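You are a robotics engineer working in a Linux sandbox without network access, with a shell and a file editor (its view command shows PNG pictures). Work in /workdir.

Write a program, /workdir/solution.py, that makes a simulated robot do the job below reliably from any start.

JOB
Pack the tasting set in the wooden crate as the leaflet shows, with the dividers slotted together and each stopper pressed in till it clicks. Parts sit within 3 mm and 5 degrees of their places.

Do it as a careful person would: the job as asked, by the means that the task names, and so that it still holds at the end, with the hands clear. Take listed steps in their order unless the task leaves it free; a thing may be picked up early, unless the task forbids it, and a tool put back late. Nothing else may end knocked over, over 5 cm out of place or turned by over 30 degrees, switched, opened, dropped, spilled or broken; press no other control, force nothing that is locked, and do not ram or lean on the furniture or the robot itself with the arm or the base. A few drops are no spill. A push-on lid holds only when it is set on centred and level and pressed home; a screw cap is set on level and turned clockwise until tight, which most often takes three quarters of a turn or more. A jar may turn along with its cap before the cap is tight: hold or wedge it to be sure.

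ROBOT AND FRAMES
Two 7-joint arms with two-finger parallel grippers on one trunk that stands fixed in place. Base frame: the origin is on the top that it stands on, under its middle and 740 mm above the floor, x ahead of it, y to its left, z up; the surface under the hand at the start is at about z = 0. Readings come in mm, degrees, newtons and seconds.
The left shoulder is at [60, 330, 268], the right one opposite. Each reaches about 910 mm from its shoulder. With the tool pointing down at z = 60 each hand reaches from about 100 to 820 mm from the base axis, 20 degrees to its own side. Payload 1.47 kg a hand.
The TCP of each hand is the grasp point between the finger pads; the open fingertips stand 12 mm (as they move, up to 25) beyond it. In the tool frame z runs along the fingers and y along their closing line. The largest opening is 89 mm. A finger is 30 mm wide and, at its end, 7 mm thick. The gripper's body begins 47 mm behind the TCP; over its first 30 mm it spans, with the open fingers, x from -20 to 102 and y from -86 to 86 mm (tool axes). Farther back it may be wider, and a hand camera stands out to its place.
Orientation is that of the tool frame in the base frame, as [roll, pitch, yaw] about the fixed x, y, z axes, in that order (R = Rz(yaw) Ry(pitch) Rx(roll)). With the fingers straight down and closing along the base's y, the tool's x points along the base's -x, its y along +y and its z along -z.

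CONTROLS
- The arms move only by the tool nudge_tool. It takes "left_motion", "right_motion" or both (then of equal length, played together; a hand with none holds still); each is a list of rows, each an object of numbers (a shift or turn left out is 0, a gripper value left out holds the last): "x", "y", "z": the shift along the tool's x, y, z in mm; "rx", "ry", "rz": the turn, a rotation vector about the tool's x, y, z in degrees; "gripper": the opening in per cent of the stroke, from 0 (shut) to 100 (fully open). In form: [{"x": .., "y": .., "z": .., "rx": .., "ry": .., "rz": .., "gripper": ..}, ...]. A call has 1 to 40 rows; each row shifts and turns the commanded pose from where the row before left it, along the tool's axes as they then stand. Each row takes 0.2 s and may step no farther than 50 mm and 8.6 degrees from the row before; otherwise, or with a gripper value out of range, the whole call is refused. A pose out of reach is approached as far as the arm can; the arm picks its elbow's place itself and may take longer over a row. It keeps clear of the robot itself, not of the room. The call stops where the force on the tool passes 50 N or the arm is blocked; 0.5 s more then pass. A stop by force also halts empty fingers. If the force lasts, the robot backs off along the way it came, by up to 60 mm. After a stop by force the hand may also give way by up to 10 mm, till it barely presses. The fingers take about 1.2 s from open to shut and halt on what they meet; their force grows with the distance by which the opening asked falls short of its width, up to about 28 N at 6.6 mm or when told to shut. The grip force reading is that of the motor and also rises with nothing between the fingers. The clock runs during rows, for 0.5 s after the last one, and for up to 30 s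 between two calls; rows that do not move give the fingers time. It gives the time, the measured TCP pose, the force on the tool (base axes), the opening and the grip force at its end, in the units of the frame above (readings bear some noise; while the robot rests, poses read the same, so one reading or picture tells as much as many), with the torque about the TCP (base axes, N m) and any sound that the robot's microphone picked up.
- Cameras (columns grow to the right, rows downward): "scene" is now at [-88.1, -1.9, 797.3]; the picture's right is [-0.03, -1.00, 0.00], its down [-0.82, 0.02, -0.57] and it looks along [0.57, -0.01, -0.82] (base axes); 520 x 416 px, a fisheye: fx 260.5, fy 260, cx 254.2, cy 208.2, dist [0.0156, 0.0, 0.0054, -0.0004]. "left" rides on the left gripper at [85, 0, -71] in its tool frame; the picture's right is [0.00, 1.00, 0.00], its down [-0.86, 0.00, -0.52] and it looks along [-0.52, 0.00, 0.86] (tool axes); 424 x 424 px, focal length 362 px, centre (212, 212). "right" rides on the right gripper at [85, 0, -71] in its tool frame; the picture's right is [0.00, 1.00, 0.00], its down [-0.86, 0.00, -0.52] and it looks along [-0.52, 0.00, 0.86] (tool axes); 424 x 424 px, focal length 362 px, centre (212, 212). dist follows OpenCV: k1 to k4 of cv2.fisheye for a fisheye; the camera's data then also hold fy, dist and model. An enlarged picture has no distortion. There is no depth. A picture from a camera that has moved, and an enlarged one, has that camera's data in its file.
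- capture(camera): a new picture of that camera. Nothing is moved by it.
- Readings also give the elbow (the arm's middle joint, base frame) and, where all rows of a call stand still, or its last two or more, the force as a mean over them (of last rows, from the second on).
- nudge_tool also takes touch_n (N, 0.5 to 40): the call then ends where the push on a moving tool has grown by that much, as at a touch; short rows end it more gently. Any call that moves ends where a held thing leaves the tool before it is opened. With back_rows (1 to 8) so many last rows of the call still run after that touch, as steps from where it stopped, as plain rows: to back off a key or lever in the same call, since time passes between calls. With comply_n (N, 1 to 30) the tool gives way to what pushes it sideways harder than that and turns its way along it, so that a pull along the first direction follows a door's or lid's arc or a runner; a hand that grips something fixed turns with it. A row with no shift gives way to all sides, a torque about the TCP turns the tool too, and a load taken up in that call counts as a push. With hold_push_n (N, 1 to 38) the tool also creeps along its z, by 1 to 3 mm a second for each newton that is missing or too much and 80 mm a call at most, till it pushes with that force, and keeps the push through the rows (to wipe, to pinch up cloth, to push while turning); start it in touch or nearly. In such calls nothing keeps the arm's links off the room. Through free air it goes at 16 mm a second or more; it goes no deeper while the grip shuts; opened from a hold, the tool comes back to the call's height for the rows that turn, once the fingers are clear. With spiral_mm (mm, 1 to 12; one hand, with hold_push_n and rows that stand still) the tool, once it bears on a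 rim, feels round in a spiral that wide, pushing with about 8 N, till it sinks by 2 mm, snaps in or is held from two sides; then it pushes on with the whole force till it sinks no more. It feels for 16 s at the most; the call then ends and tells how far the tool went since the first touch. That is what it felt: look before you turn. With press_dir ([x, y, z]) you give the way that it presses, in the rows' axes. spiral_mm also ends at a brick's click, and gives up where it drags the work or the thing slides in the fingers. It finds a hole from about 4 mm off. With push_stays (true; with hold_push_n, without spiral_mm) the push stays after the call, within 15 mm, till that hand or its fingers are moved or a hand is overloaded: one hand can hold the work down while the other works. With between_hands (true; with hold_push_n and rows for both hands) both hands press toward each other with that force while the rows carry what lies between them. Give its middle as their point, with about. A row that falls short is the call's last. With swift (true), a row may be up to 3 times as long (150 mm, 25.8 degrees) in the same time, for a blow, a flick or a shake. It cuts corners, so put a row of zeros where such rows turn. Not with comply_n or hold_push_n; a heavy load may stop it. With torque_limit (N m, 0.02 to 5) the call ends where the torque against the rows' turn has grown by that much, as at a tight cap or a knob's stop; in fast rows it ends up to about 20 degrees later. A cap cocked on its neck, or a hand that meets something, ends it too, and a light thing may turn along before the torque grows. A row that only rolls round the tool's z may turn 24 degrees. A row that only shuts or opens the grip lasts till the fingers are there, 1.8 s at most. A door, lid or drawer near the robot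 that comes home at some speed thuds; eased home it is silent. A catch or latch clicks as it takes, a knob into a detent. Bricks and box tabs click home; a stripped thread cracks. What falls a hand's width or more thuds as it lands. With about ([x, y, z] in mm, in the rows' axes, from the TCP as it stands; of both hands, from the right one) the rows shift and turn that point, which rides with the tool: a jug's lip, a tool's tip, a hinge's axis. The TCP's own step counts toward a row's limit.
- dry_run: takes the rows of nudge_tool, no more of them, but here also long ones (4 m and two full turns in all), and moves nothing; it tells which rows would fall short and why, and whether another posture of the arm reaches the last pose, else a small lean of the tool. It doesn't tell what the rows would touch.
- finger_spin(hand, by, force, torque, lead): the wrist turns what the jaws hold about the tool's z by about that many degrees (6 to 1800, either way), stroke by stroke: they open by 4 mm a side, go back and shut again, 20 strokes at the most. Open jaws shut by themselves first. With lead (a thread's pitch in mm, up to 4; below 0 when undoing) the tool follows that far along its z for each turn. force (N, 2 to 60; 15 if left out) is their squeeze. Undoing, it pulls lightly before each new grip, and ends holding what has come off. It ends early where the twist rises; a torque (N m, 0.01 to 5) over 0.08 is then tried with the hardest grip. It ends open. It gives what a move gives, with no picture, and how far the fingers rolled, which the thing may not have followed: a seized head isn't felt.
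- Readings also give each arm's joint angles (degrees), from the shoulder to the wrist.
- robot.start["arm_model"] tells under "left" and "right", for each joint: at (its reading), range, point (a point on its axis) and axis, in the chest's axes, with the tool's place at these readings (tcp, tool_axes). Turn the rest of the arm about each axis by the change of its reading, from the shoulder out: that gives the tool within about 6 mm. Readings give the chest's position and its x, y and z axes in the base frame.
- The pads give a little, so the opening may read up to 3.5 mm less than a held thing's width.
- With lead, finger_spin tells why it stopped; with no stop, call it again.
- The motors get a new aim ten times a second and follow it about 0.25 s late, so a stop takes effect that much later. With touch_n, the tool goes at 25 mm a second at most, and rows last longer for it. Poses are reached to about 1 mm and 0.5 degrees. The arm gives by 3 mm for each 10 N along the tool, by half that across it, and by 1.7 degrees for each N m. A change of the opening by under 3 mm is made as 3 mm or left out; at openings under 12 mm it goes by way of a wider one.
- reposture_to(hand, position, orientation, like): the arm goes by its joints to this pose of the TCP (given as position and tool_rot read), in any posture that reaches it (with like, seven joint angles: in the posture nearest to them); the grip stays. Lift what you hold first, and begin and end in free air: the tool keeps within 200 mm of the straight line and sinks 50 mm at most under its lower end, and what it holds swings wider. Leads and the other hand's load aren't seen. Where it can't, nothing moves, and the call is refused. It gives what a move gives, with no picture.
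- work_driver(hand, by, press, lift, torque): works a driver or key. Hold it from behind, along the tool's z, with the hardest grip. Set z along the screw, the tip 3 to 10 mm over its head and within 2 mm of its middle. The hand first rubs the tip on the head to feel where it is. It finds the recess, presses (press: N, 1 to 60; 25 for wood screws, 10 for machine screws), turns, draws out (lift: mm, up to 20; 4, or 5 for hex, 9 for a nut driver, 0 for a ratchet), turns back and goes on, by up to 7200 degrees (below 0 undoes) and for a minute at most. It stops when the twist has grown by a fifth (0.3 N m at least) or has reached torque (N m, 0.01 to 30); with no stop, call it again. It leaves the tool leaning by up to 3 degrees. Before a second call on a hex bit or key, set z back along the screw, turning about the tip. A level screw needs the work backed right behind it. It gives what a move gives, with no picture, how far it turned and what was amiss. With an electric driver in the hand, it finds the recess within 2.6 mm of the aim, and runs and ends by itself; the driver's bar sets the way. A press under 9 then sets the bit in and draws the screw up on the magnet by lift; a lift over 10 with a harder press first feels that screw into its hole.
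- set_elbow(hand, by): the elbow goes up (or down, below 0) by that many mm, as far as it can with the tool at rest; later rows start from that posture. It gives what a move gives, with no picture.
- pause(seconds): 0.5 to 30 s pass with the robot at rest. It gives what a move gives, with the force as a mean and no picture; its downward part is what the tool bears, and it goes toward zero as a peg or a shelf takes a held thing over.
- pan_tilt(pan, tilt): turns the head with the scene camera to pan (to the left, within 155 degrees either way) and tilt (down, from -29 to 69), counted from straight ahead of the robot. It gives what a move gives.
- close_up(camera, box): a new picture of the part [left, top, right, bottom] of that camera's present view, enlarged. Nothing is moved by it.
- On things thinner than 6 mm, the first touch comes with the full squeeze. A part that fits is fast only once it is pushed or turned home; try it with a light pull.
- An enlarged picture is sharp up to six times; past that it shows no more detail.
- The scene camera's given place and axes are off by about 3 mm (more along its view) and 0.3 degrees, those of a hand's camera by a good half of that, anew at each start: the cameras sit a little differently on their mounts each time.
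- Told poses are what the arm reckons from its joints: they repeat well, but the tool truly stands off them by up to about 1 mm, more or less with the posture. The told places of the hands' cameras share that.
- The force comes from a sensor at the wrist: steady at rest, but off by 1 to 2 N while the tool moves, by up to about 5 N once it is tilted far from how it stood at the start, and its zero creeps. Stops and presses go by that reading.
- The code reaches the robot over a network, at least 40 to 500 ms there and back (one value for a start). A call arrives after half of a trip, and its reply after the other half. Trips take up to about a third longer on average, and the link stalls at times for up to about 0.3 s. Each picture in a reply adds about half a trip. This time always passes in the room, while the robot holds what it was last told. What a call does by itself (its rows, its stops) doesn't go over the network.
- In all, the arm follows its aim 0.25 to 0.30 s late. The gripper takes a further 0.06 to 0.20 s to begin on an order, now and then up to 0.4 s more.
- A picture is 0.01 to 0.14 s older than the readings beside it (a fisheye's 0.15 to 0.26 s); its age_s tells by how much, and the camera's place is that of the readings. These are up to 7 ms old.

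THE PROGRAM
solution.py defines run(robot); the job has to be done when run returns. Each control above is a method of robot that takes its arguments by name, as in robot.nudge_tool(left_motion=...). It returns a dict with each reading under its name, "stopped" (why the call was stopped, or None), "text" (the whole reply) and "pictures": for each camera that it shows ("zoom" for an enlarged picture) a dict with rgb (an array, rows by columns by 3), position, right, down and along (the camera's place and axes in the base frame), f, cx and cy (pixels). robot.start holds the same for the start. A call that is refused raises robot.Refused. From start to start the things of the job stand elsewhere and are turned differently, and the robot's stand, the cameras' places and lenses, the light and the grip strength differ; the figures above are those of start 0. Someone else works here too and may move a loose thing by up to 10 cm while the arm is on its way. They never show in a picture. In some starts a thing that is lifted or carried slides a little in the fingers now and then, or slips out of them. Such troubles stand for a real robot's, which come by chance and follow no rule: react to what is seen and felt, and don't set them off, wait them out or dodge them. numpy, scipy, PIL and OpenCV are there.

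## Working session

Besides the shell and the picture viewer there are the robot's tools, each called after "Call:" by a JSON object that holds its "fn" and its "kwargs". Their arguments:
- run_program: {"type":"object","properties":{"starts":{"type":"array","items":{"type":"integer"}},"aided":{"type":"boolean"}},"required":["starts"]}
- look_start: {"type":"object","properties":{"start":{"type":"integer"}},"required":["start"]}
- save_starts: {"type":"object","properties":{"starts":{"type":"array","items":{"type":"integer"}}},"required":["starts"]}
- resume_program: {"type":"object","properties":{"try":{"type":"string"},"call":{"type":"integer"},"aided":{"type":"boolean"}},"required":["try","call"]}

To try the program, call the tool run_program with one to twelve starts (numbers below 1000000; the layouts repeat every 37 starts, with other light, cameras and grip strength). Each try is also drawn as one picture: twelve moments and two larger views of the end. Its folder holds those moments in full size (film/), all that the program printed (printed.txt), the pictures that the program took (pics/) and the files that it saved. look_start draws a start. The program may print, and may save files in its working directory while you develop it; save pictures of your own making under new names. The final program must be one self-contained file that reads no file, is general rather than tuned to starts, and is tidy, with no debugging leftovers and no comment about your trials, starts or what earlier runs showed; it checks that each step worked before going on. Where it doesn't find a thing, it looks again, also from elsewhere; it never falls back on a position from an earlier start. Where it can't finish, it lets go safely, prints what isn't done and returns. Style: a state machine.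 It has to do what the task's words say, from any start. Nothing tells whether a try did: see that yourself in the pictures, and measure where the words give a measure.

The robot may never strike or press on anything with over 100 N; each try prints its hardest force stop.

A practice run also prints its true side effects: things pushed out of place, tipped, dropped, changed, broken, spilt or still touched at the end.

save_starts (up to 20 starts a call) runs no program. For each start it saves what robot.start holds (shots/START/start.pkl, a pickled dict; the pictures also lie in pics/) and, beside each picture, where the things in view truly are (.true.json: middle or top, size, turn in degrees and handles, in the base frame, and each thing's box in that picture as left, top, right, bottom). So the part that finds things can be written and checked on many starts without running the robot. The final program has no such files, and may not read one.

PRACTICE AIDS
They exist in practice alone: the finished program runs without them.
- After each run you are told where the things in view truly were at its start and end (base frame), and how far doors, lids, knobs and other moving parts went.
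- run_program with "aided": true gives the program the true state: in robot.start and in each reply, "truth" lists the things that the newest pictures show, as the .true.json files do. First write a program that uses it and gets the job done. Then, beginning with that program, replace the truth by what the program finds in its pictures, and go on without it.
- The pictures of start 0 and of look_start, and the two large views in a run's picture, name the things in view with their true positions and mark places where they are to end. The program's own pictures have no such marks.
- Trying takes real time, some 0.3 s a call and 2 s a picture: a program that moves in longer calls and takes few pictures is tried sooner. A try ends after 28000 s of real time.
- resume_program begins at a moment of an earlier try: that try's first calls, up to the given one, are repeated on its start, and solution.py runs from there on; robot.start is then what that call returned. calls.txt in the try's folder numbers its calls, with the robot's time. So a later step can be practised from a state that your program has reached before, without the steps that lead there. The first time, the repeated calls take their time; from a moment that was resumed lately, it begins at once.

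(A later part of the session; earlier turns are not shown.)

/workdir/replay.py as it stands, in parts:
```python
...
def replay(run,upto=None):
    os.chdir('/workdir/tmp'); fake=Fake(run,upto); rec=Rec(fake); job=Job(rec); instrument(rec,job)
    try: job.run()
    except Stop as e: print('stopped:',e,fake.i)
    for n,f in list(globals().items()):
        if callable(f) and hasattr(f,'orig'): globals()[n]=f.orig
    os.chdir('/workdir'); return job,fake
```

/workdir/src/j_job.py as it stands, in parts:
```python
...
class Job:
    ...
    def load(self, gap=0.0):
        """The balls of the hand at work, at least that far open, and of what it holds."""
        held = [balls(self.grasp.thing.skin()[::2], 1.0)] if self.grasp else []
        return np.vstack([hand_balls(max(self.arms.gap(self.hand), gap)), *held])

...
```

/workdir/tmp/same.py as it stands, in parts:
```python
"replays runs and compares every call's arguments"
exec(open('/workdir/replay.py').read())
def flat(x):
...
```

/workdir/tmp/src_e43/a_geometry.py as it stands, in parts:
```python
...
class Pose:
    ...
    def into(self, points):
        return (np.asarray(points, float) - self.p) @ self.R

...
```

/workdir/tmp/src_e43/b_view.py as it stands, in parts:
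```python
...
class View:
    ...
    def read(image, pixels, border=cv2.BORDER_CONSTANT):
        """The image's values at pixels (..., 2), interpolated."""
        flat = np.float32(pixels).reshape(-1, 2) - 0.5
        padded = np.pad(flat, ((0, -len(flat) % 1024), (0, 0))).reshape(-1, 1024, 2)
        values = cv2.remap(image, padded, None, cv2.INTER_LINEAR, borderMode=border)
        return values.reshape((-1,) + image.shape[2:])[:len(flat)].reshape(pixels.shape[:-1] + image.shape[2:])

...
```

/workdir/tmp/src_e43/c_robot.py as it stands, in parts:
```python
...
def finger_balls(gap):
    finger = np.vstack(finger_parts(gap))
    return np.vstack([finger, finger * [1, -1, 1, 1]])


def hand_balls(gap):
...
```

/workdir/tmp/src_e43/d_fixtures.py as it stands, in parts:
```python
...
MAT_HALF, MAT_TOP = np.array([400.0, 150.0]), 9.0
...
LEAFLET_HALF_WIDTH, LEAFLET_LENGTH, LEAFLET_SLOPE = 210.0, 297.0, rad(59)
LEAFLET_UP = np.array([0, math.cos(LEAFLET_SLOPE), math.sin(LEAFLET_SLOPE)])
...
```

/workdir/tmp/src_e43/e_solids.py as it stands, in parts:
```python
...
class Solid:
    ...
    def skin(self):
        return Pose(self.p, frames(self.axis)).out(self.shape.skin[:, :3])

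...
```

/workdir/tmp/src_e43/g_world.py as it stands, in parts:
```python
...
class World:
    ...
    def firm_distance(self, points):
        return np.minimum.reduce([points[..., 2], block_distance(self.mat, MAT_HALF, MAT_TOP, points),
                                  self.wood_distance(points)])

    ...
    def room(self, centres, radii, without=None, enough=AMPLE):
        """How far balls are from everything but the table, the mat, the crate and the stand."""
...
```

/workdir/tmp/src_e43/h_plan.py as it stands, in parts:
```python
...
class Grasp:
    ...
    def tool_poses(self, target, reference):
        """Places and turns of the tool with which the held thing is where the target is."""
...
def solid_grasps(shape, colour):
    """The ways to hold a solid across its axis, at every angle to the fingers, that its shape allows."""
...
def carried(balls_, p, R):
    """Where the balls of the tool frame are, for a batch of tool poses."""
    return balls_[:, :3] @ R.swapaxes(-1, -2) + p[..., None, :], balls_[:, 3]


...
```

View /workdir/runs/047_start245/film.png

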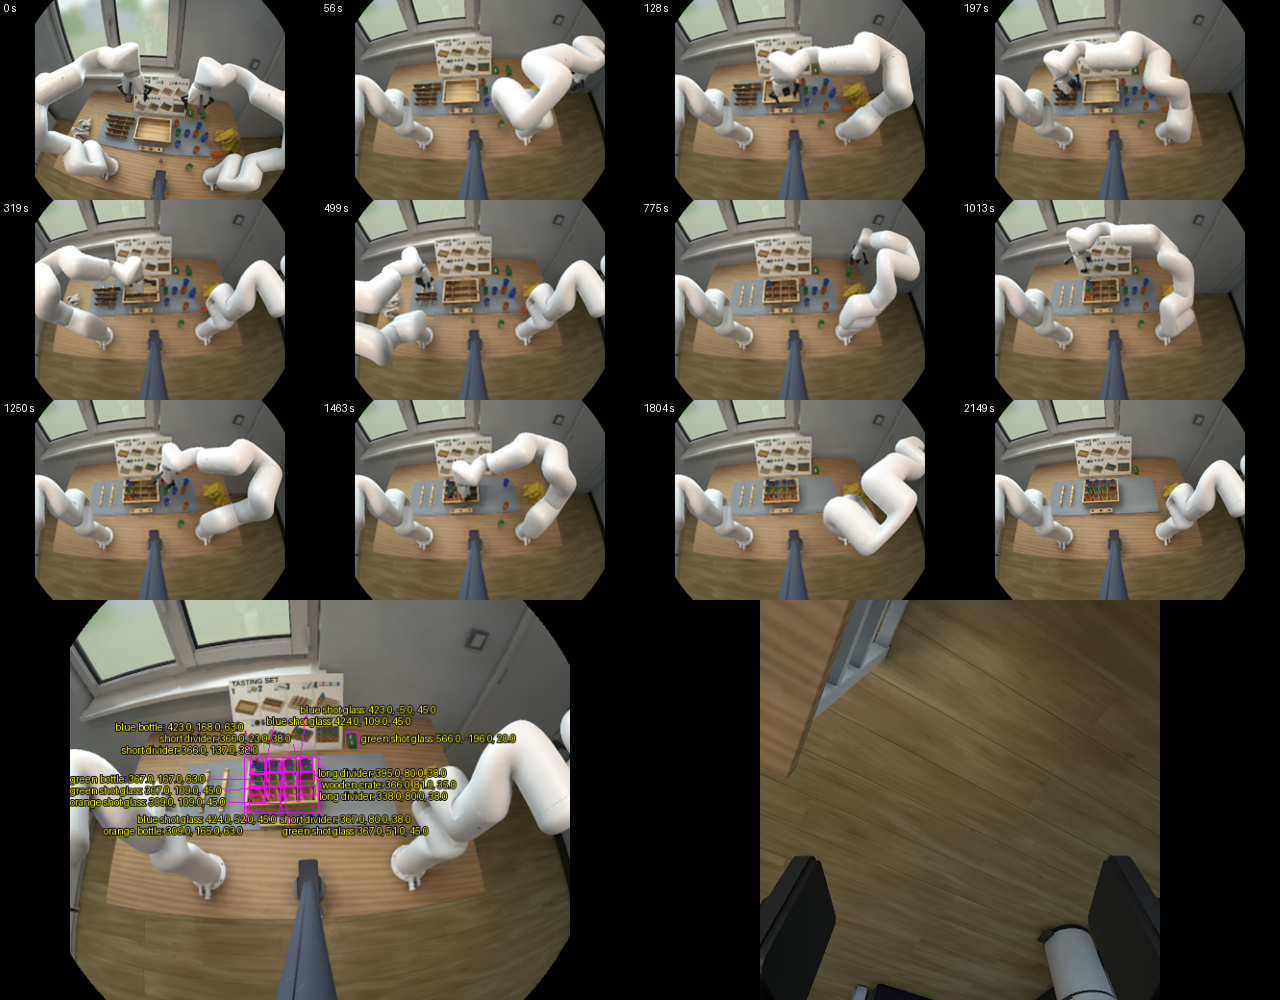

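```bash
cd /workdir && cat src/h_plan.py
```

```text
# ---------------------------------------------------------------- planning

BACK_OFF = 70.0         # a thing is looked at, and left, from this far
TRAVEL_HEIGHT = 190.0   # of the tool, with a load that clears all things
LEAN_COST = 12.0        # for each square radian
FLIP_COST = 14.0        # for a posture with the wrist flipped
SLACK = 10.0            # a plan is looked for only if it may save this much
DIVIDER_HANDS, SOLID_HANDS = {"left": 0.0, "right": 16.0}, {"right": 0.0, "left": 8.0}     # what the use of each costs
MEETING = np.array([340.0, 0, 260])     # where one hand passes a divider to the other
GUARDED = balls(np.array([[0, 25, -25], [0, -25, -25]]), 48.0)      # the fingers, as the robot keeps them off its body
READY = {hand: np.radians([25, -25, 0, 120, 0, 85, 0]) for hand in SIDE}

# Where the pads may hold a solid: the height over its foot, the place on the pad (across, back from the tip), a cost.
GRIPS = {GLASS: [(55, 0, 7, 0), (44, 0, 10, 0.5), (30, 0, 10, 1)],
         BOTTLE: [(84, 0, 8, 0), (44, 0, 11, 1.5), (37, 0, 11, 2), (16, 0, 11, 3), (84, 8, 6, 9), (84, -8, 6, 9)],
         STOPPER: [*((18.5, x, 4, abs(x) / 3) for x in (0, 4, -4, 8, -8)),
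                   (21, 0, 4, 6), (16.5, 12, 2.5, 7), (16.5, -12, 2.5, 7)]}
MOST_LEVER = {GLASS: 27.0, BOTTLE: 12.0, STOPPER: 12.0}     # held farther from its middle, it may swing


@dataclass
class Grasp:
    thing: object       # as it lies in the tool frame
    width: float
    opening: float      # the gap with which the fingers come and go
    cost: float = 0.0
    lever: float = 0.0  # from the thing's middle to the pads

    @property
    def edgewise(self):
        return isinstance(self.thing, Divider) and self.width > DIVIDER_HEIGHT / 2

    def tool_poses(self, target, reference):
        """Places and turns of the tool with which the held thing is where the target is."""
        if isinstance(self.thing, Divider):
            own = self.thing.pose.R
        else:
            side = unit(Y - self.thing.axis[1] * self.thing.axis)
            own = np.column_stack([np.cross(side, self.thing.axis), side, self.thing.axis])
        R = target.frames(reference) @ own.T
        return target.p - R @ self.thing.p, R


@lru_cache(None)
def solid_grasps(shape, colour):
    """The ways to hold a solid across its axis, at every angle to the fingers, that its shape allows."""
    grasps, heights = [], np.linspace(-shape.half, shape.half, 96)
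    for height, across, depth, cost in GRIPS[shape]:
        height -= shape.half
        tip = tip_reach(2 * shape.radius_at(height))
        for angle in np.radians(np.arange(-135, 136, 15)):
            axis = np.array([math.sin(angle), 0, -math.cos(angle)])
            solid = Solid(shape, colour, np.array([across, 0, tip - depth]) - height * axis, axis)
            x, _, z = solid.along(heights).T
            width = 2 * shape.radius_at(heights[(np.abs(x) < 15) & (z < tip) & (z > tip - 43)]).max()
            hand = hand_balls(width)
            room, opening = (solid.distance(hand[:, :3]) - 1.3 * hand[:, 3]).min(), 2 * shape.radius + 8
            if room > -0.6 and width < 2 * shape.radius_at(height) + 4:
                grasps.append(Grasp(solid, width, opening, cost + 0.12 * abs(height * axis[0]), abs(height)))
    return grasps


def divider_grasp(length):
    """At its middle, with the fingertips 21 mm below its top."""
    foot = (tip_reach(DIVIDER_THICKNESS) + DIVIDER_HEIGHT - 21) * Z
    return Grasp(Divider(length, Pose(foot, FINGERS_DOWN)), DIVIDER_THICKNESS, 22.0)


def grasps_at(divider, tips, closing, forward_way, width, opening):
    """The two grasps of a divider that have the fingertips at a point, and close and point along these lines."""
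    tools = [Pose(tips - tip_reach(width) * forward_way, np.column_stack([np.cross(y, forward_way), y, forward_way]))
             for y in (closing, -closing)]
    return [Grasp(divider.moved(tool.inverse()), width, opening) for tool in tools]


def spare_grasps(divider):
    """Ways to hold a fallen divider that leave the middle of its top free: across its width, or by a corner."""
    along, normal, up = divider.pose.R.T
    half, square, plumb, grasps = divider.length / 2, -np.sign(normal[2]) * normal, unit(along[2] * along - Z), []
    for part, aside, end in product((1, 0.5, 0), (52, 66, half - 18, half - 6), (1, -1)):
        z = unit(plumb + part * (square - plumb))
        if (slant := abs(up @ z)) < 0.5:
            width = DIVIDER_HEIGHT * math.sqrt(1 - slant ** 2) + DIVIDER_THICKNESS * slant
            tips = divider.middle + end * aside * along + (DIVIDER_HEIGHT / 2 * slant - 2) * z
            grasps += [replace(grasp, cost=12 * slant + 0.05 * aside)
                       for grasp in grasps_at(divider, tips, np.cross(z, along), z, width, width + 10)]
    for end, side in product((1, -1), repeat=2):
        z, corner = -unit(end * along + side * up), divider.middle + end * half * along + side * DIVIDER_HEIGHT / 2 * up
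        grasps += grasps_at(divider, corner + 22 * z, normal, z, DIVIDER_THICKNESS, 22.0)
    return grasps


@dataclass
class Station:
    """A tool pose at which a thing is taken or left, with the way out of it."""
    target: object
    pose: Pose
    way: np.ndarray
    q: np.ndarray       # the arm's posture, backed off
    cost: float

    @property
    def above(self):
        return self.pose.shifted(BACK_OFF * self.way)


@dataclass
class Plan:
    hand: str
    grasp: Grasp
    pick: Station
    put: Station
    dragged: bool = False
    handed: bool = False    # to the other hand, whose station put then is

    @property
    def cost(self):
        return self.grasp.cost + self.pick.cost + self.put.cost


def carried(balls_, p, R):
    """Where the balls of the tool frame are, for a batch of tool poses."""
    return balls_[:, :3] @ R.swapaxes(-1, -2) + p[..., None, :], balls_[:, 3]


def limb_balls(hand, q, gap):
    """The balls of a whole arm in one posture."""
    return np.vstack([balls(*arm_balls(hand, q)), balls(*carried(hand_balls(gap), *forward(hand, q)[:2]))])


def hands_for(thing):
    """The hands that may take a thing, near their shoulders also with a flipped wrist: a cost, the hand, its flip."""
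    plain = [(extra, hand, 0) for hand, extra in (DIVIDER_HANDS if isinstance(thing, Divider) else SOLID_HANDS).items()]
    return plain + [(extra + FLIP_COST, hand, 1)
                    for extra, hand, _ in plain if dist(thing.p[:2], shoulder(hand)[:2]) < 300]


def balls_apart(some, others):
    return (cdist(some[:, :3], others[:, :3]) - some[:, 3:] - others[:, 3]).min()


class Planner:
    def __init__(self, world, arms):
        self.world, self.arms = world, arms
        self.failed = {hand: [] for hand in SIDE}       # tool poses at which something went wrong

    def arm_room(self, hand, q):
        """The room of an arm in these postures; the robot gives the shoulders a wide berth, the other one most."""
        (p, R), (x, y, _), arm = forward(hand, q)[:2], shoulder(hand), arm_balls(hand, q)
        parts = (-y, 120, arm), (-y, 120, carried(hand_balls(STROKE)[::3], p, R)), (y, 64, carried(GUARDED, p, R))
        apart = [(post_distance(x, side, radius, 620, centres) - radii).min(-1)
                 for side, radius, (centres, radii) in parts]
        return np.minimum.reduce([self.world.clearance(*arm), *apart])

    def arm_cost(self, hand, q, short):
        """What postures cost; endless where they fall short, lie at a limit or touch something."""
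        margin = np.degrees(joint_margin(q))
        room = self.arm_room(hand, q)
        stretch = (rad(25) - q[..., 3]).clip(0) + (rad(15) - np.abs(q[..., 5])).clip(0)
        swing = np.abs(q - self.arms.joints(hand)).max(-1)
        cost = 0.3 * (20 - margin).clip(0) + 0.3 * (AMPLE - room) + 20 * stretch + 0.7 * swing
        return np.where((short < 1) & (margin > 5) & (room > 0), cost, np.inf)

    def station(self, hand, targets, grasp, without, least=1.5, slanted=False, flip=None):
        """The best station for any of the targets, with at least that much room.

        Its way is upright, or may be slanted with the tool. Unless told otherwise, the wrist stays as it is.
        """
        poses = [grasp.tool_poses(target, self.world.crate.R[:, 1]) for target in targets]
        p, R = (np.concatenate(part) for part in zip(*poses))
        index = np.repeat(np.arange(len(targets)), len(poses[0][0]))
        opened = hand_balls(grasp.opening)
        keep = R[:, 2, 2] < 0.04
        p, R, index = p[keep], R[keep], index[keep]
        room = self.world.clearance(*carried(np.vstack([opened, finger_balls(grasp.width)]), p, R), without)
        if not (room > least).any():
            return None
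        p, R, index, room = (part[room > least] for part in (p, R, index, room))
        flip = flip_of(self.arms.joints(hand)) if flip is None else flip
        q, short = posture(hand, p, R, flip)
        lean = np.arccos(-R[:, 2, 2].clip(-1, 1))
        cost = np.where(flip_of(q) == flip, self.arm_cost(hand, q, short) + LEAN_COST * lean ** 2, np.inf)
        cost += 3 * (np.linalg.norm(R - self.arms.tool(hand).R, axis=(1, 2)) > 0.2)
        for pose in self.failed[hand]:
            cost += 20 * (np.linalg.norm(p - pose.p, axis=1) < 25) * (np.linalg.norm(R - pose.R, axis=(1, 2)) < 0.5)
        order = np.argsort(cost + 1.2 * (8 - room).clip(0))[:min(10, np.isfinite(cost).sum())]
        options = [(i, Z, 0.0) for i in order]
        options += [(i, -R[i, :, 2], 2.0) for i in order if slanted and 0.2 < lean[i] < 1.1]
        if not options:
            return None
        order, way, extra = (np.array(part) for part in zip(*options))
        p, R, room = p[order], R[order], room[order]
        load = balls(grasp.thing.skin()[::3])
        for back in (8, 18, 32, 50, BACK_OFF):
            own = grasp.thing.distance(opened[:, :3] + back * way[:, None] @ R) - opened[:, 3]
            others = self.world.clearance(*carried(opened, p + back * way, R), without)
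            room = np.minimum.reduce([room, others, 4 * own.min(1) - 3])
            if back > 30:
                room = np.minimum(room, 4 + self.world.room(*carried(load, p + back * way, R), without).min(1))
        q, short = follow(hand, q[order], p + BACK_OFF * way, R, 2)
        extra = extra + 20 * (follow(hand, q, p + (TRAVEL_HEIGHT - p[:, 2:]).clip(0) * Z, R, 3)[1] > 1)
        cost = np.where((room > least) & (short < 1) & (flip_of(q) == flip),
                        cost[order] + extra + 1.2 * (8 - room).clip(0), np.inf)
        i = cost.argmin()
        return Station(targets[index[order[i]]], Pose(p[i], R[i]), way[i], q[i], cost[i]) if cost[i] < 70 else None

    def press_station(self, hand, top):
        """A station at which the shut fingertips are at this point."""
        spot = Solid(STOPPER, "", top - STOPPER.half * Z, Z)
        tips = Solid(STOPPER, "", (tip_reach(0) + STOPPER.half) * Z, -Z)
        grasp = Grasp(tips, 0.0, 32.0)
        return self.station(hand, [spot], grasp, spot, -20.0) or self.station(hand, [spot], grasp, spot, -20.0, flip=0)

    def plan(self, hand, flip, thing, goals, limit):
        """The best way, below a cost limit, to bring a thing to one of the goals, which all have the same tilt."""
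        if isinstance(thing, Divider):
            options = [(0.0, divider_grasp(thing.length))]
        else:
            tilts = np.array([thing.tilt, goals[0].tilt])
            options = [(grasp.cost + LEAN_COST * ((math.acos(-grasp.thing.axis[2]) - tilts) ** 2).sum(), grasp)
                       for grasp in solid_grasps(thing.shape, thing.colour)
                       if grasp.lever * np.sin(tilts).max() < MOST_LEVER[thing.shape]]
        best = None
        for bound, grasp in sorted(options, key=lambda option: option[0]):
            if bound + SLACK > limit:
                break
            pick = self.station(hand, [thing], grasp, thing, slanted=True, flip=flip)
            put = pick and grasp.cost + pick.cost < limit and self.station(hand, goals, grasp, thing, flip=flip)
            if put and Plan(hand, grasp, pick, put).cost < limit:
                best = Plan(hand, grasp, pick, put)
                limit = best.cost
        return best

    def best_plan(self, thing, stages):
        """The best plan for any of the stages: sets of goals, each with the cost of what is then left to do."""
        best, least = None, 100.0
        for later, goals in stages:
            for extra, hand, flip in hands_for(thing):
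                plan = self.plan(hand, flip, thing, goals, least - later - extra)
                if plan:
                    best, least = plan, plan.cost + later + extra
        return best

    def drag_plan(self, solid):
        """The best way to draw a solid along the table, out of a tight place; for that, any grasp will do."""
        world, plans = self.world, []
        shifts = np.concatenate([length * heading(np.radians(np.arange(0, 360, 30))) for length in (50, 90)])
        ways = shifts[:, None] * np.linspace(0.15, 1, 6)[:, None]
        skin = solid.skin() + ways[:, :, None]
        space = np.minimum(world.room(skin, 0.0, solid, 70.0), world.wood_distance(skin)).min(-1)
        free = (space.min(1) > 0) & (world.ground(skin).max((1, 2)) <= world.ground(solid.skin()).max())
        for (hand, extra), grasp in product(SOLID_HANDS.items(), solid_grasps(solid.shape, solid.colour)):
            grasp = replace(grasp, opening=grasp.width + 8)
            if pick := self.station(hand, [solid], grasp, solid, slanted=True, flip=0):
                R = np.tile(pick.pose.R, (len(shifts), 1, 1))
                swept = carried(hand_balls(grasp.opening), pick.pose.p + ways, R[:, None])
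                room = world.clearance(*swept, solid).min(1)
                q, short = follow(hand, np.tile(pick.q, (len(shifts), 1)), pick.above.p + shifts, R, 3)
                cost = np.where(free & (room > 1), extra + self.arm_cost(hand, q, short) - 0.4 * space[:, -1], np.inf)
                i = cost.argmin()
                dragged = replace(solid, p=solid.p + shifts[i])
                put = Station(dragged, pick.pose.shifted(shifts[i]), pick.way, q[i], cost[i])
                plans += [Plan(hand, grasp, pick, put, dragged=True)] * int(cost[i] < np.inf)
        return min(plans, key=lambda plan: plan.cost, default=None)

    def meeting(self, giver, flip, grasp):
        """Stations in the air, if any, at which a held divider is given and taken, with both hands leaning alike."""
        hands, grasps = (giver, OTHER[giver]), (grasp, divider_grasp(grasp.thing.length))
        give, take = (each.thing.pose.inverse() for each in grasps)
        R = about_z(np.radians(np.arange(0, 360, 20))) @ between(unit(give.R[:, 2] + take.R[:, 2]), -Z)
        p, options = MEETING - DIVIDER_HEIGHT / 2 * R[:, :, 2], []
        dividers = [Divider(grasp.thing.length, pose) for pose in map(Pose, p, R)]
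        for tools in ((give, take), (give, flat_pose(0, 0, 0, math.pi) @ take)):
            stations = []
            for hand, tool in zip(hands, tools):
                at, axes = p + R @ tool.p, R @ tool.R
                ways, (q, short) = -2.2 * axes[:, :, 2], posture(hand, at, axes, flip * (hand == giver))
                back, also_short = follow(hand, q, at + BACK_OFF * ways, axes, 4)
                costs = self.arm_cost(hand, q, short) + self.arm_cost(hand, back, also_short)
                stations.append([*map(Station, dividers, map(Pose, at, axes), ways, q, costs)])
            for pair in zip(*stations):
                limbs = (limb_balls(hand, station.q, each.opening) for hand, station, each in zip(hands, pair, grasps))
                if (cost := pair[0].cost + pair[1].cost) < np.inf and (room := balls_apart(*limbs)) > 6:
                    options.append((cost - 0.5 * min(room, 30), pair))
        return min(options, key=lambda option: option[0], default=(0, None))[1]

    def rescue_plan(self, divider, goal):
        """The best way to take a fallen divider anyhow, so that the other hand can take it over and seat it."""
        plans = []
        for extra, hand, flip in hands_for(divider):
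            if put := self.station(OTHER[hand], [goal], divider_grasp(divider.length), divider, flip=0):
                plans += [Plan(hand, replace(grasp, cost=grasp.cost + extra), pick, put, handed=True)
                          for grasp in spare_grasps(divider)
                          if (pick := self.station(hand, [divider], grasp, divider, slanted=True, flip=flip))]
        plans.sort(key=lambda plan: plan.cost)
        return next((plan for plan in plans if self.meeting(plan.hand, flip_of(plan.pick.q), plan.grasp)), None)

    def push_plan(self, divider, goal):
        """The best way to push a fallen divider lengthwise with shut fingers, till it can be taken."""
        world, plans = self.world, []
        for end, aside, length, (twist, behind) in product((1, -1), (0, 8, -8), (34, 70), ((90, 20), (0, 11))):
            way = unit(-end * divider.pose.R[:, 0] * [1, 1, 0])
            edge = divider.middle + end * divider.length / 2 * divider.pose.R[:, 0]
            tips = edge - behind * way + aside * np.cross(Z, way)
            tips[2] = max(tips[2] - 6, world.ground(tips[None], False)[0] + 2)
            pushed = divider.moved(Pose(length * way, np.eye(3)))
            shifts = np.linspace(0.2, 1, 5)[:, None] * (length + 4) * way
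            if world.wood_distance(pushed.skin()).min() < min(0, world.wood_distance(divider.skin()).min()) - 1:
                continue
            grasps = grasps_at(divider, tips, about_z(rad(twist)) @ way, -Z, 0.0, 0.0)
            for (extra, hand, flip), grasp in product(hands_for(divider), grasps):
                pick = self.station(hand, [divider], grasp, divider, flip=flip)
                swept = pick and carried(hand_balls(0), pick.pose.p + shifts, pick.pose.R)
                if pick and world.clearance(*swept, divider).min() > 1:
                    cost = extra + 0.2 * length + 0.3 * abs(aside)
                    put = Station(pushed, pick.pose.shifted(shifts[-1]), Z, pick.q, cost)
                    plans.append(Plan(hand, grasp, pick, put))
        plans.sort(key=lambda plan: plan.cost)
        later = Planner(copy(world), self.arms)
        later.world.dividers = [other for other in world.dividers if other is not divider]
        return next((plan for plan in plans[:8] if later.rescue_plan(plan.put.target, goal)), None)

    def shift_plan(self, thing, goal):
        """A way to shift a thing that can't be lifted where it lies, if there is one."""
        if isinstance(thing, Solid):
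            return self.drag_plan(thing)
        return self.push_plan(thing, goal) if thing.fallen else None

    def resting_goals(self, solid, shun=None):
        """Stages on the table: standing, and lying or a little above that."""
        spots = self.world.spots(solid, 5, shun) if isinstance(solid, Solid) else []
        if not spots:
            return []
        height, rise = solid.shape.stances[1]
        axes = math.cos(rise) * heading(np.radians(np.arange(90, 271, 45))) + math.sin(rise) * Z
        stages = [(20, [replace(solid, p=spot + (solid.shape.half + 1) * Z, axis=Z) for spot in spots])]
        for drop in (1, 6, 11) if solid.shape is STOPPER else (1,):
            lying = [replace(solid, p=spot + (height + drop) * Z, axis=axis) for spot in spots[:3] for axis in axes]
            stages.append((42 + drop, lying))
        return stages

    def refuge(self, hand, grasp):
        """A station at which to get rid of a held thing on a free spot, if there is one."""
        stages = self.resting_goals(grasp.thing.moved(self.arms.tool(hand)))
        return next(filter(None, (self.station(hand, goals, grasp, None, 0.0) for _, goals in stages)), None)

    def viewpoint(self, hand, point, tried, taken):
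        """A tool pose from which the hand's camera sees a point closely, from a side that is still missing."""
        yaws = np.radians(np.arange(0, 360, 20))
        R = np.concatenate([tool_down(yaws, rad(dip) - CAMERA_DIP) for dip in (50, 66)])
        sight = R @ [-math.cos(CAMERA_DIP), 0, math.sin(CAMERA_DIP)]
        p = point - 290 * sight - R @ CAMERA_AT
        q, short = posture(hand, p, R)
        line_of_sight = point - np.arange(50, 200, 12)[:, None] * sight[:, None]
        hidden = np.minimum(self.world.room(line_of_sight, 0.0), self.world.wood_distance(line_of_sight)).min(1)
        cost = self.arm_cost(hand, q, short) + np.repeat([0, 2], len(yaws)) + (12 - hidden).clip(0)
        cost[self.world.clearance(*carried(hand_balls(STROKE), p, R)) < 12] = np.inf
        for pose in tried:
            apart = np.abs(wrap(np.tile(yaws, 2) - pose.yaw - math.pi))
            cost += np.where(apart < rad(30), np.inf,
                             12 * (rad(110) - apart).clip(0) * any(pose is other for other in taken))
        i = cost.argmin()
        return Pose(p[i], R[i]) if cost[i] < np.inf else None

    def route(self, hand, goal, q_goal, load, floor):
        """Poses that lead to the goal: up, across as low as there is room above the floor, and down."""
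        start, q_start = self.arms.tool(hand), self.arms.joints(hand)
        if flip_of(q_start) != flip_of(q_goal):
            return None
        for knots in ([q_goal], [READY[hand], q_goal])[:1 if flip_of(q_goal) else 2]:
            knots.insert(0, written_like(q_start, knots[0]))
            q = np.vstack(knots[:1] + [np.linspace(a, b, 2 + int(np.abs(a - b).max() / rad(4)))[1:]
                                       for a, b in zip(knots, knots[1:])])
            p, R = forward(hand, q)[:2]
            part = np.linspace(0, 1, len(q))[:, None]
            p += (1 - part) * (start.p - p[0]) + part * (goal.p - p[-1])
            R[0], R[-1], p[:, 2] = start.R, goal.R, np.linspace(start.p[2], goal.p[2], len(q))
            centres, radii = carried(load, p, R)
            ends = self.world.clearance(centres[[0, -1]], radii).min()
            lowest = (p[:, 2] - (centres[..., 2] - radii).min(1)).max() + floor
            levels = lowest + np.array([0, 20, 45, 75, 110, 150, 200, 260])
            for least, level in product((12, min(ends, 12) - 2), levels):
                across = np.column_stack([p[:, :2], p[:, 2].clip(level)])
                legs = [np.linspace(start.p, across[0], 5)[:-1], across, np.linspace(across[-1], goal.p, 5)[1:]]
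                path, at = np.vstack(legs), np.r_[[0] * 4, 0:len(q), [-1] * 4]
                room = self.world.clearance(*carried(load, path, R[at]))
                needed = min(ends, 12) - 2 if level < p[[0, -1], 2].max() else least
                if room.min() > min(ends, 8) - 2 and room[4:-4].min() > needed:
                    postures, short = follow(hand, q[at], path, R[at], 3)
                    if short.max() < 3 and self.arm_room(hand, postures).min() > 0:
                        return [start, *map(Pose, across, R), goal]
        return None
```

```bash
cd /workdir && cat src/g_world.py; cat replay.py; sed -n 305,325p runs/047_start245/log.txt | cut -c1-200
```

```text
# ---------------------------------------------------------------- the table as a whole

def place(shape, colour, column):
    """Where a solid is to end, in the crate's frame."""
    x, y = (column - 1.5) * PITCH, (COLOURS.index(colour) - 1) * PITCH
    return Solid(shape, colour, np.array([x, y, CRATE_FLOOR + shape.half]), Z)


def stopper_on(bottle, pressed=False):
    """A stopper in the bottle's mouth; it stands a little proud till it is pressed in."""
    return Solid(STOPPER, "brown", bottle.along(BOTTLE.half + STOPPER.half - CORK_LENGTH + (not pressed)), bottle.axis)


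BOTTLE_PLACES = [place(BOTTLE, colour, 0) for colour in COLOURS]
GLASS_PLACES = [place(GLASS, colour, column) for colour in COLOURS for column in (1, 2, 3)]
TABLE = ((-60, -620), (690, 420))
WALL_X = 700.0
ARM_POSTS = ((68, 18), (64, 330))       # radius and height of each arm's foot and post
AMPLE = 15.0        # more room than this makes no difference


def block_distance(pose, half, height, points):
    return box_distance(pose.into(points), np.append(half, height))


def rod_distance(a, b, radius, points):
    a, b = np.array(a, float), np.array(b, float)
    part = ((points - a) @ (b - a) / dist(a, b) ** 2).clip(0, 1)
    return np.linalg.norm(points - a - part[..., None] * (b - a), axis=-1) - radius


def post_distance(x, y, radius, height, points):
    side, top = np.hypot(points[..., 0] - x, points[..., 1] - y) - radius, points[..., 2] - height
    return np.hypot(side.clip(0), top.clip(0)) + np.maximum(side, top).clip(None, 0)


def find_cloth(views):
    """Points that fill the yellow cloth: those that no view shows as anything else."""
    ticks = np.arange(0, 700, 6.0), np.arange(-760, -150, 6.0), np.arange(3, 64, 6.0)
    grid = np.stack(np.meshgrid(*ticks), -1).reshape(-1, 3)
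    yellow = other = 0
    for view in views:
        cloth = cv2.morphologyEx(view.mask("yellow"), cv2.MORPH_CLOSE, np.ones((9, 9)))
        glass = sum(view.mask(name) for name in COLOURS)
        yellow = yellow + view.at(cloth * view.free, grid)
        other = other + view.at((1 - cloth - glass).clip(0) * view.free, grid)
    return grid[(yellow > 1.5) & (other < 0.5)]


class World:
    """What is known of the things on the table."""

    def __init__(self):
        self.mat = self.crate = self.stand = self.rack = self.leaflet = flat_pose(5000, 0, 0, 0)    # not seen yet
        self.cloth = None
        self.other_arm = None                       # as balls, while both arms are over the table
        self.dividers, self.loose = [], []          # dividers and solids still to be packed
        self.seated = []                            # the filled ones of DIVIDER_SEATS
        self.packed = {}                            # place: the solid in it, in the crate's frame
        self.corked, self.pressed = set(), set()    # places of bottles

    def contents(self):
        solids = {place: solid.moved(self.crate) for place, solid in self.packed.items()}
        return [*solids.values()] + [stopper_on(solids[place]) for place in solids if place in self.corked]

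    def unseen(self):
        """The shapes and colours of the solids that are neither packed nor known to lie about."""
        wanted = [(place.shape, place.colour) for place in BOTTLE_PLACES + GLASS_PLACES if place not in self.packed]
        wanted += [(STOPPER, "brown")] * (len(BOTTLE_PLACES) - len(self.corked))
        return Counter(wanted) - Counter((solid.shape, solid.colour) for solid in self.loose)

    def free_seats(self):
        return [seat for seat in DIVIDER_SEATS if seat not in self.seated]

    def missing_lengths(self):
        """Of the dividers that are neither seated nor known to stand or lie about."""
        wanted = Counter(seat.length for seat in self.free_seats())
        return list((wanted - Counter(other.length for other in self.dividers)).elements())

    def hide_known_edges(self, views, but=None):
        """Hide in views what might pass for part of a fallen divider: other dividers, and the crate's rim and grid."""
        (a, b), (c, d) = CRATE_INSIDE - 2, CRATE_HALF + 2
        rim = [box_points(xs, ys, (CRATE_HEIGHT, CRATE_HEIGHT), 300) for side in (1, -1)
               for xs, ys in (((side * a, side * c), (-d, d)), ((-c, c), (side * b, side * d)))]
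        skins = [seat.skin(3.0) for seat in self.seated]
        grid = [skin[edge] for skin in skins for edge in (skin[:, 2] > CRATE_HEIGHT - 5, skin[:, 2] < CRATE_FLOOR)]
        grid += [seat.pose.out(box_points((x - 5, x + 5), (-2, 2), (20, DIVIDER_HEIGHT), 300))
                 for seat in self.seated if seat.length == LONG for x in (-PITCH, 0, PITCH)]
        others = [other.skin(4.0 * other.fallen) for other in self.dividers if other is not but]
        for view, hull in product(views, [*map(self.crate.out, rim + grid), *others]):
            view.hide(hull)
        return views

    def places_for(self, solid):
        """The free places for a solid, the nearest first; a stopper's are those of the open bottles."""
        if solid.shape is STOPPER:
            return [place for place in reversed(BOTTLE_PLACES) if place in self.packed and place not in self.corked]
        free = [place for place in BOTTLE_PLACES + GLASS_PLACES
                if place not in self.packed and (place.shape, place.colour) == (solid.shape, solid.colour)]
        return sorted(free, key=lambda place: dist(self.crate.out(place.p), solid.p) > PITCH / 2)

    def ground(self, points, upright=True):
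        """The height of what a thing would rest on at these places; only upright ones go into holes and cells."""
        flat = points * [1, 1, 0]

        def on(pose, half):
            return (np.abs(pose.into(flat)[..., :2]) < half).all(-1)
        in_hole = np.linalg.norm(flat[..., None, :2] - stand_holes(self.stand)[:, :2], axis=-1).min(-1) < 13
        levels = [(in_hole & upright, MAT_TOP + STAND_HEIGHT - CORK_LENGTH + 1),
                  (on(self.stand, STAND_HALF), MAT_TOP + STAND_HEIGHT),
                  (on(self.crate, CRATE_INSIDE), FLOOR if upright else RIM - 1),
                  (on(self.mat, MAT_HALF), MAT_TOP)]
        return np.select(*zip(*levels), 0.0)

    def wood_distance(self, points):
        """From the crate and the stand. Once its cells are complete, the crate counts as a block."""
        crate = block_distance(self.crate, CRATE_HALF, CRATE_HEIGHT, points)
        if self.free_seats() and (inside := crate < AMPLE).any():
            local = self.crate.into(points[inside])
            hollow = box_distance(local - (CRATE_FLOOR + 100) * Z, np.append(CRATE_INSIDE, 100))
            crate[inside] = np.minimum.reduce([np.maximum(crate[inside], -hollow)]
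                                              + [seat.distance(local) for seat in self.seated])
        return np.minimum(crate, block_distance(self.stand, STAND_HALF, STAND_HEIGHT, points))

    def rack_distance(self, points):
        return box_distance(np.abs(self.rack.into(points)) - RAIL_OFFSET * X, np.append(RAIL_HALF, RAIL_HEIGHT))

    def firm_distance(self, points):
        return np.minimum.reduce([points[..., 2], block_distance(self.mat, MAT_HALF, MAT_TOP, points),
                                  self.wood_distance(points)])

    def support_distance(self, points):
        """From all that a fallen divider may rest on."""
        return np.minimum.reduce([self.firm_distance(points), self.rack_distance(points)]
                                 + [other.distance(points) for other in self.dividers])

    def room(self, centres, radii, without=None, enough=AMPLE):
        """How far balls are from everything but the table, the mat, the crate and the stand."""
        x, y, z = np.moveaxis(self.leaflet.into(centres), -1, 0)
        leaflet = np.maximum.reduce([np.abs(x) - LEAFLET_HALF_WIDTH - 3, z * LEAFLET_UP[1] - y * LEAFLET_UP[2] - 3,
                                     y - 190, z - LEAFLET_LENGTH * LEAFLET_UP[2] - 5])
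        room = np.minimum.reduce(
            [leaflet, WALL_X - centres[..., 0], self.rack_distance(centres),
             post_distance(0, 0, 53, 57, centres), box_distance(centres - [0, 0, 104], np.array([80, 30, 12])),
             rod_distance((-20, 0, 60), (-130, 0, 750), 33, centres)]
            + [post_distance(*shoulder(hand)[:2], *size, centres) for hand, size in product(SIDE, ARM_POSTS)]) - radii
        if self.other_arm is not None:
            for *centre, radius in self.other_arm:
                room = np.minimum(room, np.linalg.norm(centres - centre, axis=-1) - radii - radius)
        radii = np.broadcast_to(radii, room.shape)
        low = centres[..., 2] - radii < 130 + enough
        points, sizes, nearest = centres[low], radii[low], room[low]
        for thing in self.dividers + self.loose + self.contents():
            if without is None or dist(thing.p[:2], without.p[:2]) > 8:
                extent = 125 if isinstance(thing, Divider) else 55
                near = np.linalg.norm(points - thing.p, axis=-1) - sizes < enough + extent
                if near.any():
                    nearest[near] = np.minimum(nearest[near], thing.distance(points[near]) - sizes[near])
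        if self.cloth is not None:
            least, most = self.cloth.mins, self.cloth.maxes
            near = box_distance(points - (least + most) / 2, (most - least) / 2) - sizes < enough
            nearest[near] = np.minimum(nearest[near], self.cloth.query(points[near])[0] - sizes[near])
        room[low] = nearest
        return room.clip(None, enough)

    def clearance(self, centres, radii, without=None):
        """The least room of each set of balls. Flat, firm things are known well, so less room is needed there."""
        return np.minimum(4 * (self.firm_distance(centres) - radii - 1.2), self.room(centres, radii, without)).min(-1)

    def spots(self, without, count, shun=None):
        """Free, level places on which a thing can be set down, away from the one to shun."""
        grid = np.stack(np.meshgrid(np.arange(140, 620, 15.0), np.arange(-520, 420, 15.0), [0.0]), -1).reshape(-1, 3)
        grid[:, 2] = self.ground(grid)
        around = np.vstack([radius * heading(np.arange(24) * math.pi / 12) for radius in (25, 50)])
        level = np.ptp(self.ground(grid[:, None] + around), axis=1) < 1
        room = np.minimum(self.room(grid + 15 * Z, 0.0, without, 100.0), self.wood_distance(grid))
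        merit = np.where(level & (room > 45), room - 0.1 * np.linalg.norm(grid - [330, -200, 0], axis=1), -np.inf)
        if shun is not None:
            merit[np.linalg.norm(grid - shun.p, axis=1) < 200] = -np.inf
        spots = []
        while len(spots) < count and merit.max() > -np.inf:
            spots.append(grid[merit.argmax()])
            merit[np.linalg.norm(grid - spots[-1], axis=1) < 100] = -np.inf
        return spots

    def skyline(self):
        """A height that no loose thing reaches, wherever someone may have put it."""
        return max([RIM] + [MAT_TOP + 2 * solid.shape.half for solid in self.loose]) + 8
"replay(run, upto): runs the present src against a recorded try; stops (raising Stop) at call number upto or where the calls diverge"
import sys,os,glob,pickle; sys.path.insert(0,'/workdir')
exec(open('/workdir/dev.py').read())
OPT=dict(replay=1,most=10); exec(open('/workdir/devtail.py').read())
class Stop(BaseException): pass
class Fake:
    class Refused(Exception): pass
    def __init__(s,run,upto=None):
        s.dir='/workdir/runs/'+run if os.path.isdir('/workdir/runs/'+run) else glob.glob('/workdir/runs/%s*'%run)[0]; s.start,s.calls=pickle.load(open(s.dir+'/calls.pkl','rb')); s.i=0; s.upto=upto
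        s.files=sorted((f for f in glob.glob(s.dir+'/pics/*.png') if not os.path.basename(f).startswith('000')),key=lambda f:int(os.path.basename(f).split('_')[0]))
        s.pic={}; k=0
        for i,(n,kw,r) in enumerate(s.calls):
            if isinstance(r,dict) and r.get('pictures'):
                for c in r['pictures']:
                    if k<len(s.files): s.pic[i,c]=s.files[k]
                    k+=1
    def reply(s,i):
        r=dict(s.calls[i][2])
        if r.get('pictures'): r['pictures']={c:dict(v,rgb=np.array(Image.open(s.pic[i,c]).convert('RGB'))) for c,v in r['pictures'].items()}
        return r
    def __getattr__(s,name):
        def call(**kw):
            if s.i==s.upto or s.i>=len(s.calls): raise Stop('end')
            n,k,r=s.calls[s.i]
            if n!=name: raise Stop('diverged at %d: %s was %s'%(s.i,name,n))
            s.i+=1
            if isinstance(r,str): raise s.Refused(r)
            return s.reply(s.i-1)
        return call
def replay(run,upto=None):
    os.chdir('/workdir/tmp'); fake=Fake(run,upto); rec=Rec(fake); job=Job(rec); instrument(rec,job)
    try: job.run()
    except Stop as e: print('stopped:',e,fake.i)
    for n,f in list(globals().items()):
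        if callable(f) and hasattr(f,'orig'): globals()[n]=f.orig
    os.chdir('/workdir'); return job,fake
918/1654   gap 42.5
921/1657 STATE carry cpu 65
928/1666 STATE seat_solid cpu 65
932/1676   lower -0.3 xy [-0.2 -0.6] F [0.0, 0.1, 0.7]
937/1681   offset green glass [ 0.6 -0.6] q0.63 err [0.3 0.9 0. ] tilt 0
937/1681 STATE choose cpu 66
937/1681   plan green glass [ 565.8 -195.9   18.7] ax [1.0, 0.03, 0.05] None
937/1681   plan green glass [ 565.8 -195.9   18.7] ax [1.0, 0.03, 0.05] None
937/1681 TROUBLE choose nothing of this step can be reached
937/1681 STATE recover cpu 69
938/1687 STATE survey cpu 69
943/1700   REPOSTURE left
945/1700   crate find_crate [365.4  80.8] -89.9 q0.65 [array([366.,  81.])]
945/1700   mat [354.5  79.7] q0.39
979/1764   crate survey [365.1  80.8] -89.9 q0.69 [array([366.,  81.])]
979/1764 STATE take_stock cpu 75
979/1764   identify 8 views; unseen []
979/1764 STATE choose cpu 75
979/1764   plan green glass [ 565.7 -195.8   18.7] ax [1.0, 0.04, 0.05] None
979/1764   plan green glass [ 565.7 -195.8   18.7] ax [1.0, 0.04, 0.05] None
979/1764 TROUBLE choose nothing of this step can be reached
```

```bash
cd /workdir && cat > tmp/r245.py <<'E'
exec(open('/workdir/replay.py').read())
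job,fake=replay('047_start245',937)
w=job.world
print('leaflet',w.leaflet.p,np.degrees(w.leaflet.yaw),LEAFLET_HALF_WIDTH,LEAFLET_LENGTH,LEAFLET_UP)
print('mat',w.mat.p,MAT_HALF,np.degrees(w.mat.yaw))
pickle.dump((w,job.arms.readings),open('tmp/w245.pkl','wb'))
s=w.loose[0]; print(s,s.p,s.axis)
print('room of skin',w.room(s.skin(),0.0,s,70.).min(), w.leaflet.into(s.p))
E
time python3 tmp/r245.py; ls runs/047_start245/pics | wc -l; sed -n 1,175p src/c_robot.py | grep -n "def hand_balls" -A32; grep -n "def find_leaflet" -A25 src/d_fixtures.py
```

```text
Trouble in state choose: nothing of this step can be reached
stopped: end 937
leaflet [534.5  56.    0. ] -89.79803803908115 210.0 297.0 [0.  0.5 0.9]
mat [354.5  79.5   0. ] [400. 150.] -89.8902928166223
green glass [ 565.8 -195.9   18.7] [1.  0.  0.1]
room of skin 16.656109065004813 [252.   30.4  18.7]
432
113:def hand_balls(gap):
114-    body = [(x * w, y, z, 10) for z, w in ((-57, 13), (-80, 17), (-105, 21), (-135, 24))
115-            for x in (-1, 1) for y in (-41, -20, 0, 20, 41)]
116-    back = [(-41, y, z, 11) for y in (-9, 9) for z in (-93, -112)]
117-    camera = [(96, 0, -84, 20), (75, 0, -101, 8), (55, 0, -114, 8)]
118-    wrist = [(0, 0, z, 44) for z in (-170, -205, -245)] + [(0, y, -172, 13) for y in (-48, 48)]
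119-    return np.vstack([finger_balls(gap), body, back, camera, wrist])
120-
121-
122-def arm_balls(hand, q):
123-    """Balls along the forearm and wrist for postures (..., 7)."""
124-    places = forward(hand, q)[2]
125-    elbow, wrist, flange = places[..., 3, :], places[..., 4, :], places[..., 6, :]
126-    centres = np.stack([elbow + t * (wrist - elbow) for t in (0, 0.3, 0.55, 0.8, 1)] + [(wrist + flange) / 2], -2)
127-    return centres, np.array([85, 80, 75, 70, 65, 50.0])
128-
129-
130-def hide_robot(view, joints, tools, gaps, own=None):
131-    """Mark what the arms, the fingers and the head's mast hide in a view."""
132-    around = unit(box_points((-1, 1), (-1, 1), (-1, 1), 1))
133-
134-    def capsule(a, b, radius):
135-        for t in np.linspace(0, 1, 5)[:-1]:
136-            view.hide(np.vstack([a + (b - a) * s + radius * around for s in (t, t + 0.25)]))
137-    close = view.pose.p[2] < 340        # a hand's camera close to the things has the robot's trunk behind them
138-    if not close:
139-        view.hide(box_points((-100, 76), (-28, 28), (95, 108), 200))
140-        view.hide(np.vstack([53 * heading(np.linspace(0, 6.3, 16)) + z * Z for z in (0, 60)]))
141-        capsule(np.array([-20.0, 0, 110]), np.array([-90.0, 0, 520]), 22)
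142-    for hand in SIDE:
143-        places, axes = forward(hand, joints[hand])[2:]
144-        if not close:
145-            foot = shoulder(hand) * [1, 1, 0]
110:def find_leaflet(views, mat):
111-    """The frame at the middle of the leaning leaflet's lower edge, behind the mat."""
112-    def score(p, R, mm):
113-        return grey_steps(views, LEAFLET_EDGES, p, R, mm) + 0.5 * bright_steps(views, LEAFLET_EDGES, p, R, mm)
114-    x, y, _ = mat.out([0, MAT_HALF[1], 0])
115-    row = grid_search(lambda rows: score(*flat_poses(rows, 0), 6), x + np.arange(-10, 80, 6),
116-                      y + np.arange(-100, 100, 6), mat.yaw + np.radians(np.arange(-12, 13, 2)))
117-    return fit_flat(score, row, 0, (4, 1.5), 200)
118-
119-
120-def find_stand(views, mat):
121-    """The wooden block with holes for the stoppers, near the mat's front edge."""
122-    def score(p, R, mm):
123-        return bright_steps(views, STAND_EDGES, p, R, mm) - 0.5 * grey_steps(views, STAND_EDGES, p, R, mm)
124-    x, y, _ = mat.out([0, -MAT_HALF[1], 0])
125-    row = grid_search(lambda rows: score(*flat_poses(rows, MAT_TOP), 4), x + np.arange(10, 46, 4),
126-                      y + np.arange(-120, 120, 4), mat.yaw + np.radians([-4, 0, 4]))
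127-    return fit_flat(score, row, MAT_TOP, (3, 1), 70)
128-
129-
130-def stand_holes(stand):
131-    return stand.out([(x, 0, STAND_HEIGHT) for x in (-STAND_PITCH, 0, STAND_PITCH)])
132-
133-
134-def register(views, crate, mat):
135-    """The correction of the scene camera's pose that makes it agree with the hand cameras."""
real	0m54.007s
user	0m53.791s
sys	0m0.860s
```

```bash
cd /workdir && sed -n 95,120p src/c_robot.py; grep -n "def frames" -A10 src/e_solids.py; cat dev.py; cat > tmp/r245b.py <<'E'
exec(open('/workdir/dev.py').read())
w,readings=pickle.load(open('tmp/w245.pkl','rb'))
s=w.loose[0]
out=[]
for g in solid_grasps(s.shape,s.colour):
    g=replace(g,opening=g.width+8)
    p,R=g.tool_poses(s,w.crate.R[:,1])
    B=np.vstack([hand_balls(g.opening),finger_balls(g.width)])
    c,r=carried(B,p,R)
    firm=(4*(w.firm_distance(c)-r-1.2)); room=w.room(c,r,s)
    both=np.minimum(firm,room).min(-1); both[R[:,2,2]>0.04]=-99
    i=both.argmax()
    out.append((both[i],firm[i].min(),room[i].min(),B[room[i].argmin()],R[i][:,2],g.lever,np.degrees(math.atan2(g.thing.axis[0],-g.thing.axis[2])),g.width))
for o in sorted(out,key=lambda o:-o[0])[:20]: print(np.round(o[:3],1),o[3].round(0),o[4].round(2),np.round(o[5:],0))
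E
python3 tmp/r245b.py
```

```text
    return np.column_stack([points, np.broadcast_to(radius, len(points))])


def finger_parts(gap):
    """The convex parts of one finger, each as balls (x, y, z, radius) in the tool frame."""
    y, tip = gap / 2, tip_reach(gap)
    elbow = [np.interp(gap, [0, 44, STROKE], v) for v in ([46, 64, 79], [-45, -53, -70])]
    link = [(x, *yz) for yz in np.linspace((y + 11, tip - 46), elbow, 7) for x in (-4, 4)]
    return [balls(box_points((-15.5, 15.5), (y, y + 7), (tip - 43, tip), 8)),
            balls(box_points((-9, 9), (y + 7, y + 13.5), (tip - 43, tip - 10), 9)),
            balls(link, 7.5)]


def finger_balls(gap):
    finger = np.vstack(finger_parts(gap))
    return np.vstack([finger, finger * [1, -1, 1, 1]])


def hand_balls(gap):
    body = [(x * w, y, z, 10) for z, w in ((-57, 13), (-80, 17), (-105, 21), (-135, 24))
            for x in (-1, 1) for y in (-41, -20, 0, 20, 41)]
    back = [(-41, y, z, 11) for y in (-9, 9) for z in (-93, -112)]
    camera = [(96, 0, -84, 20), (75, 0, -101, 8), (55, 0, -114, 8)]
    wrist = [(0, 0, z, 44) for z in (-170, -205, -245)] + [(0, y, -172, 13) for y in (-48, 48)]
    return np.vstack([finger_balls(gap), body, back, camera, wrist])

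55:def frames(axes):
56-    """Rotation matrices whose z axes are these."""
57-    x = unit(np.cross(axes, [0.61, 0.79, 0.03]))
58-    return np.stack([x, np.cross(axes, x), axes], -1)
59-
60-
61-@dataclass(eq=False)
62-class Solid:
63-    shape: Shape
64-    colour: str
65-    p: np.ndarray        # its middle
--
81:    def frames(self, reference):
82-        """The frames in which it looks the same; the first has its y axis level, or along the reference."""
83-        upright = abs(self.axis[2]) >= 0.9
84-        side = unit(reference - (reference @ self.axis) * self.axis if upright else np.cross(Z, self.axis))
85-        first = np.column_stack([np.cross(side, self.axis), side, self.axis])
86-        return first @ about_z(np.radians(np.arange(0, 360, 15)))
87-
88-    def distance(self, points):
89-        height = (points - self.p) @ self.axis
90-        return self.shape.distance(height, np.linalg.norm(points - self.along(height), axis=-1))
91-
import sys,glob,time; sys.path.insert(0,'/workdir')
from tools import *
for _f in sorted(glob.glob(__import__('os').environ.get('SRC','/workdir/src')+'/*.py')): exec(compile(open(_f).read(),_f,'exec'))
np.set_printoptions(precision=1,suppress=True,linewidth=170)
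def tool(d,h): return Pose(np.array(d[h+'_position']),Rotation.from_euler('xyz',d[h+'_tool_rot'],degrees=True).as_matrix())
def hide(v,st,own=None): hide_robot(v,{h:np.radians(st[h+'_joint angles']) for h in SIDE},{h:tool(st,h) for h in SIDE},{h:st[h+'_finger_gap'] for h in SIDE},own)
MOUNT=Pose(CAMERA_AT,turn(np.radians([-24.39,-24.39,87.58])))
def dataset(s):
    r='009_start%d'%s; V={}
    for h,names in (('right','ABCD'),('left','RK')):
        C={n:P(r,n) for n in names}; cast=np.median([colour_cast(c['rgb']) for c in C.values()],0)
        vs=[View(c,cast) for c in C.values()]
        for v in vs: v.pose=MOUNT
        sh,q=calibrate_mount(vs)
        for n,v in zip(names,vs):
            v.pose=tool(C[n]['state'],h)@MOUNT.shifted(sh); hide(v,C[n]['state'],h); V[n]=v
    cast=colour_cast(P(r,'SR')['rgb'])
    for n in ('SL','SR'):
        c=P(r,n); V[n]=View(c,cast); hide(V[n],c['state'])
    return V
def draw(v,pts,col=(255,0,0),im=None,k=2):
    if im is None:
        im=cv2.resize(v.rgb,None,fx=k,fy=k,interpolation=cv2.INTER_CUBIC); fr=cv2.resize(v.free,None,fx=k,fy=k)<.5; im[fr]=im[fr]//2+np.uint8([60,0,60])
    for u in v.project(np.reshape(pts,(-1,3))):
        if abs(u).max()<1e4: cv2.circle(im,tuple((u*k).astype(int)),0 if k<2 else 1,col,-1)
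    return im

_DS=None
def cached_dataset(s):
    global _DS
    if _DS is None: _DS=pickle.load(open('/workdir/tmp/ds.pkl','rb'))
    V={}
    for n,d in _DS[s].items():
        v=View(dict(rgb=d['rgb'],position=d['p'],right=d['R'][:,0],down=d['R'][:,1],along=d['R'][:,2],f=d['f'],cx=d['centre'][0],cy=d['centre'][1]),d['cast']); v.free=d['free'].copy(); V[n]=v
    return VTraceback (most recent call last):
  File "/workdir/tmp/r245b.py", line 5, in <module>
    for g in solid_grasps(s.shape,s.colour):
             ~~~~~~~~~~~~^^^^^^^^^^^^^^^^^^
  File "/workdir/src/h_plan.py", line 50, in solid_grasps
    for height, across, depth, cost in GRIPS[shape]:
                                       ~~~~~^^^^^^^
KeyError: <__main__.Shape object at 0x7f22c07a5f30>
```

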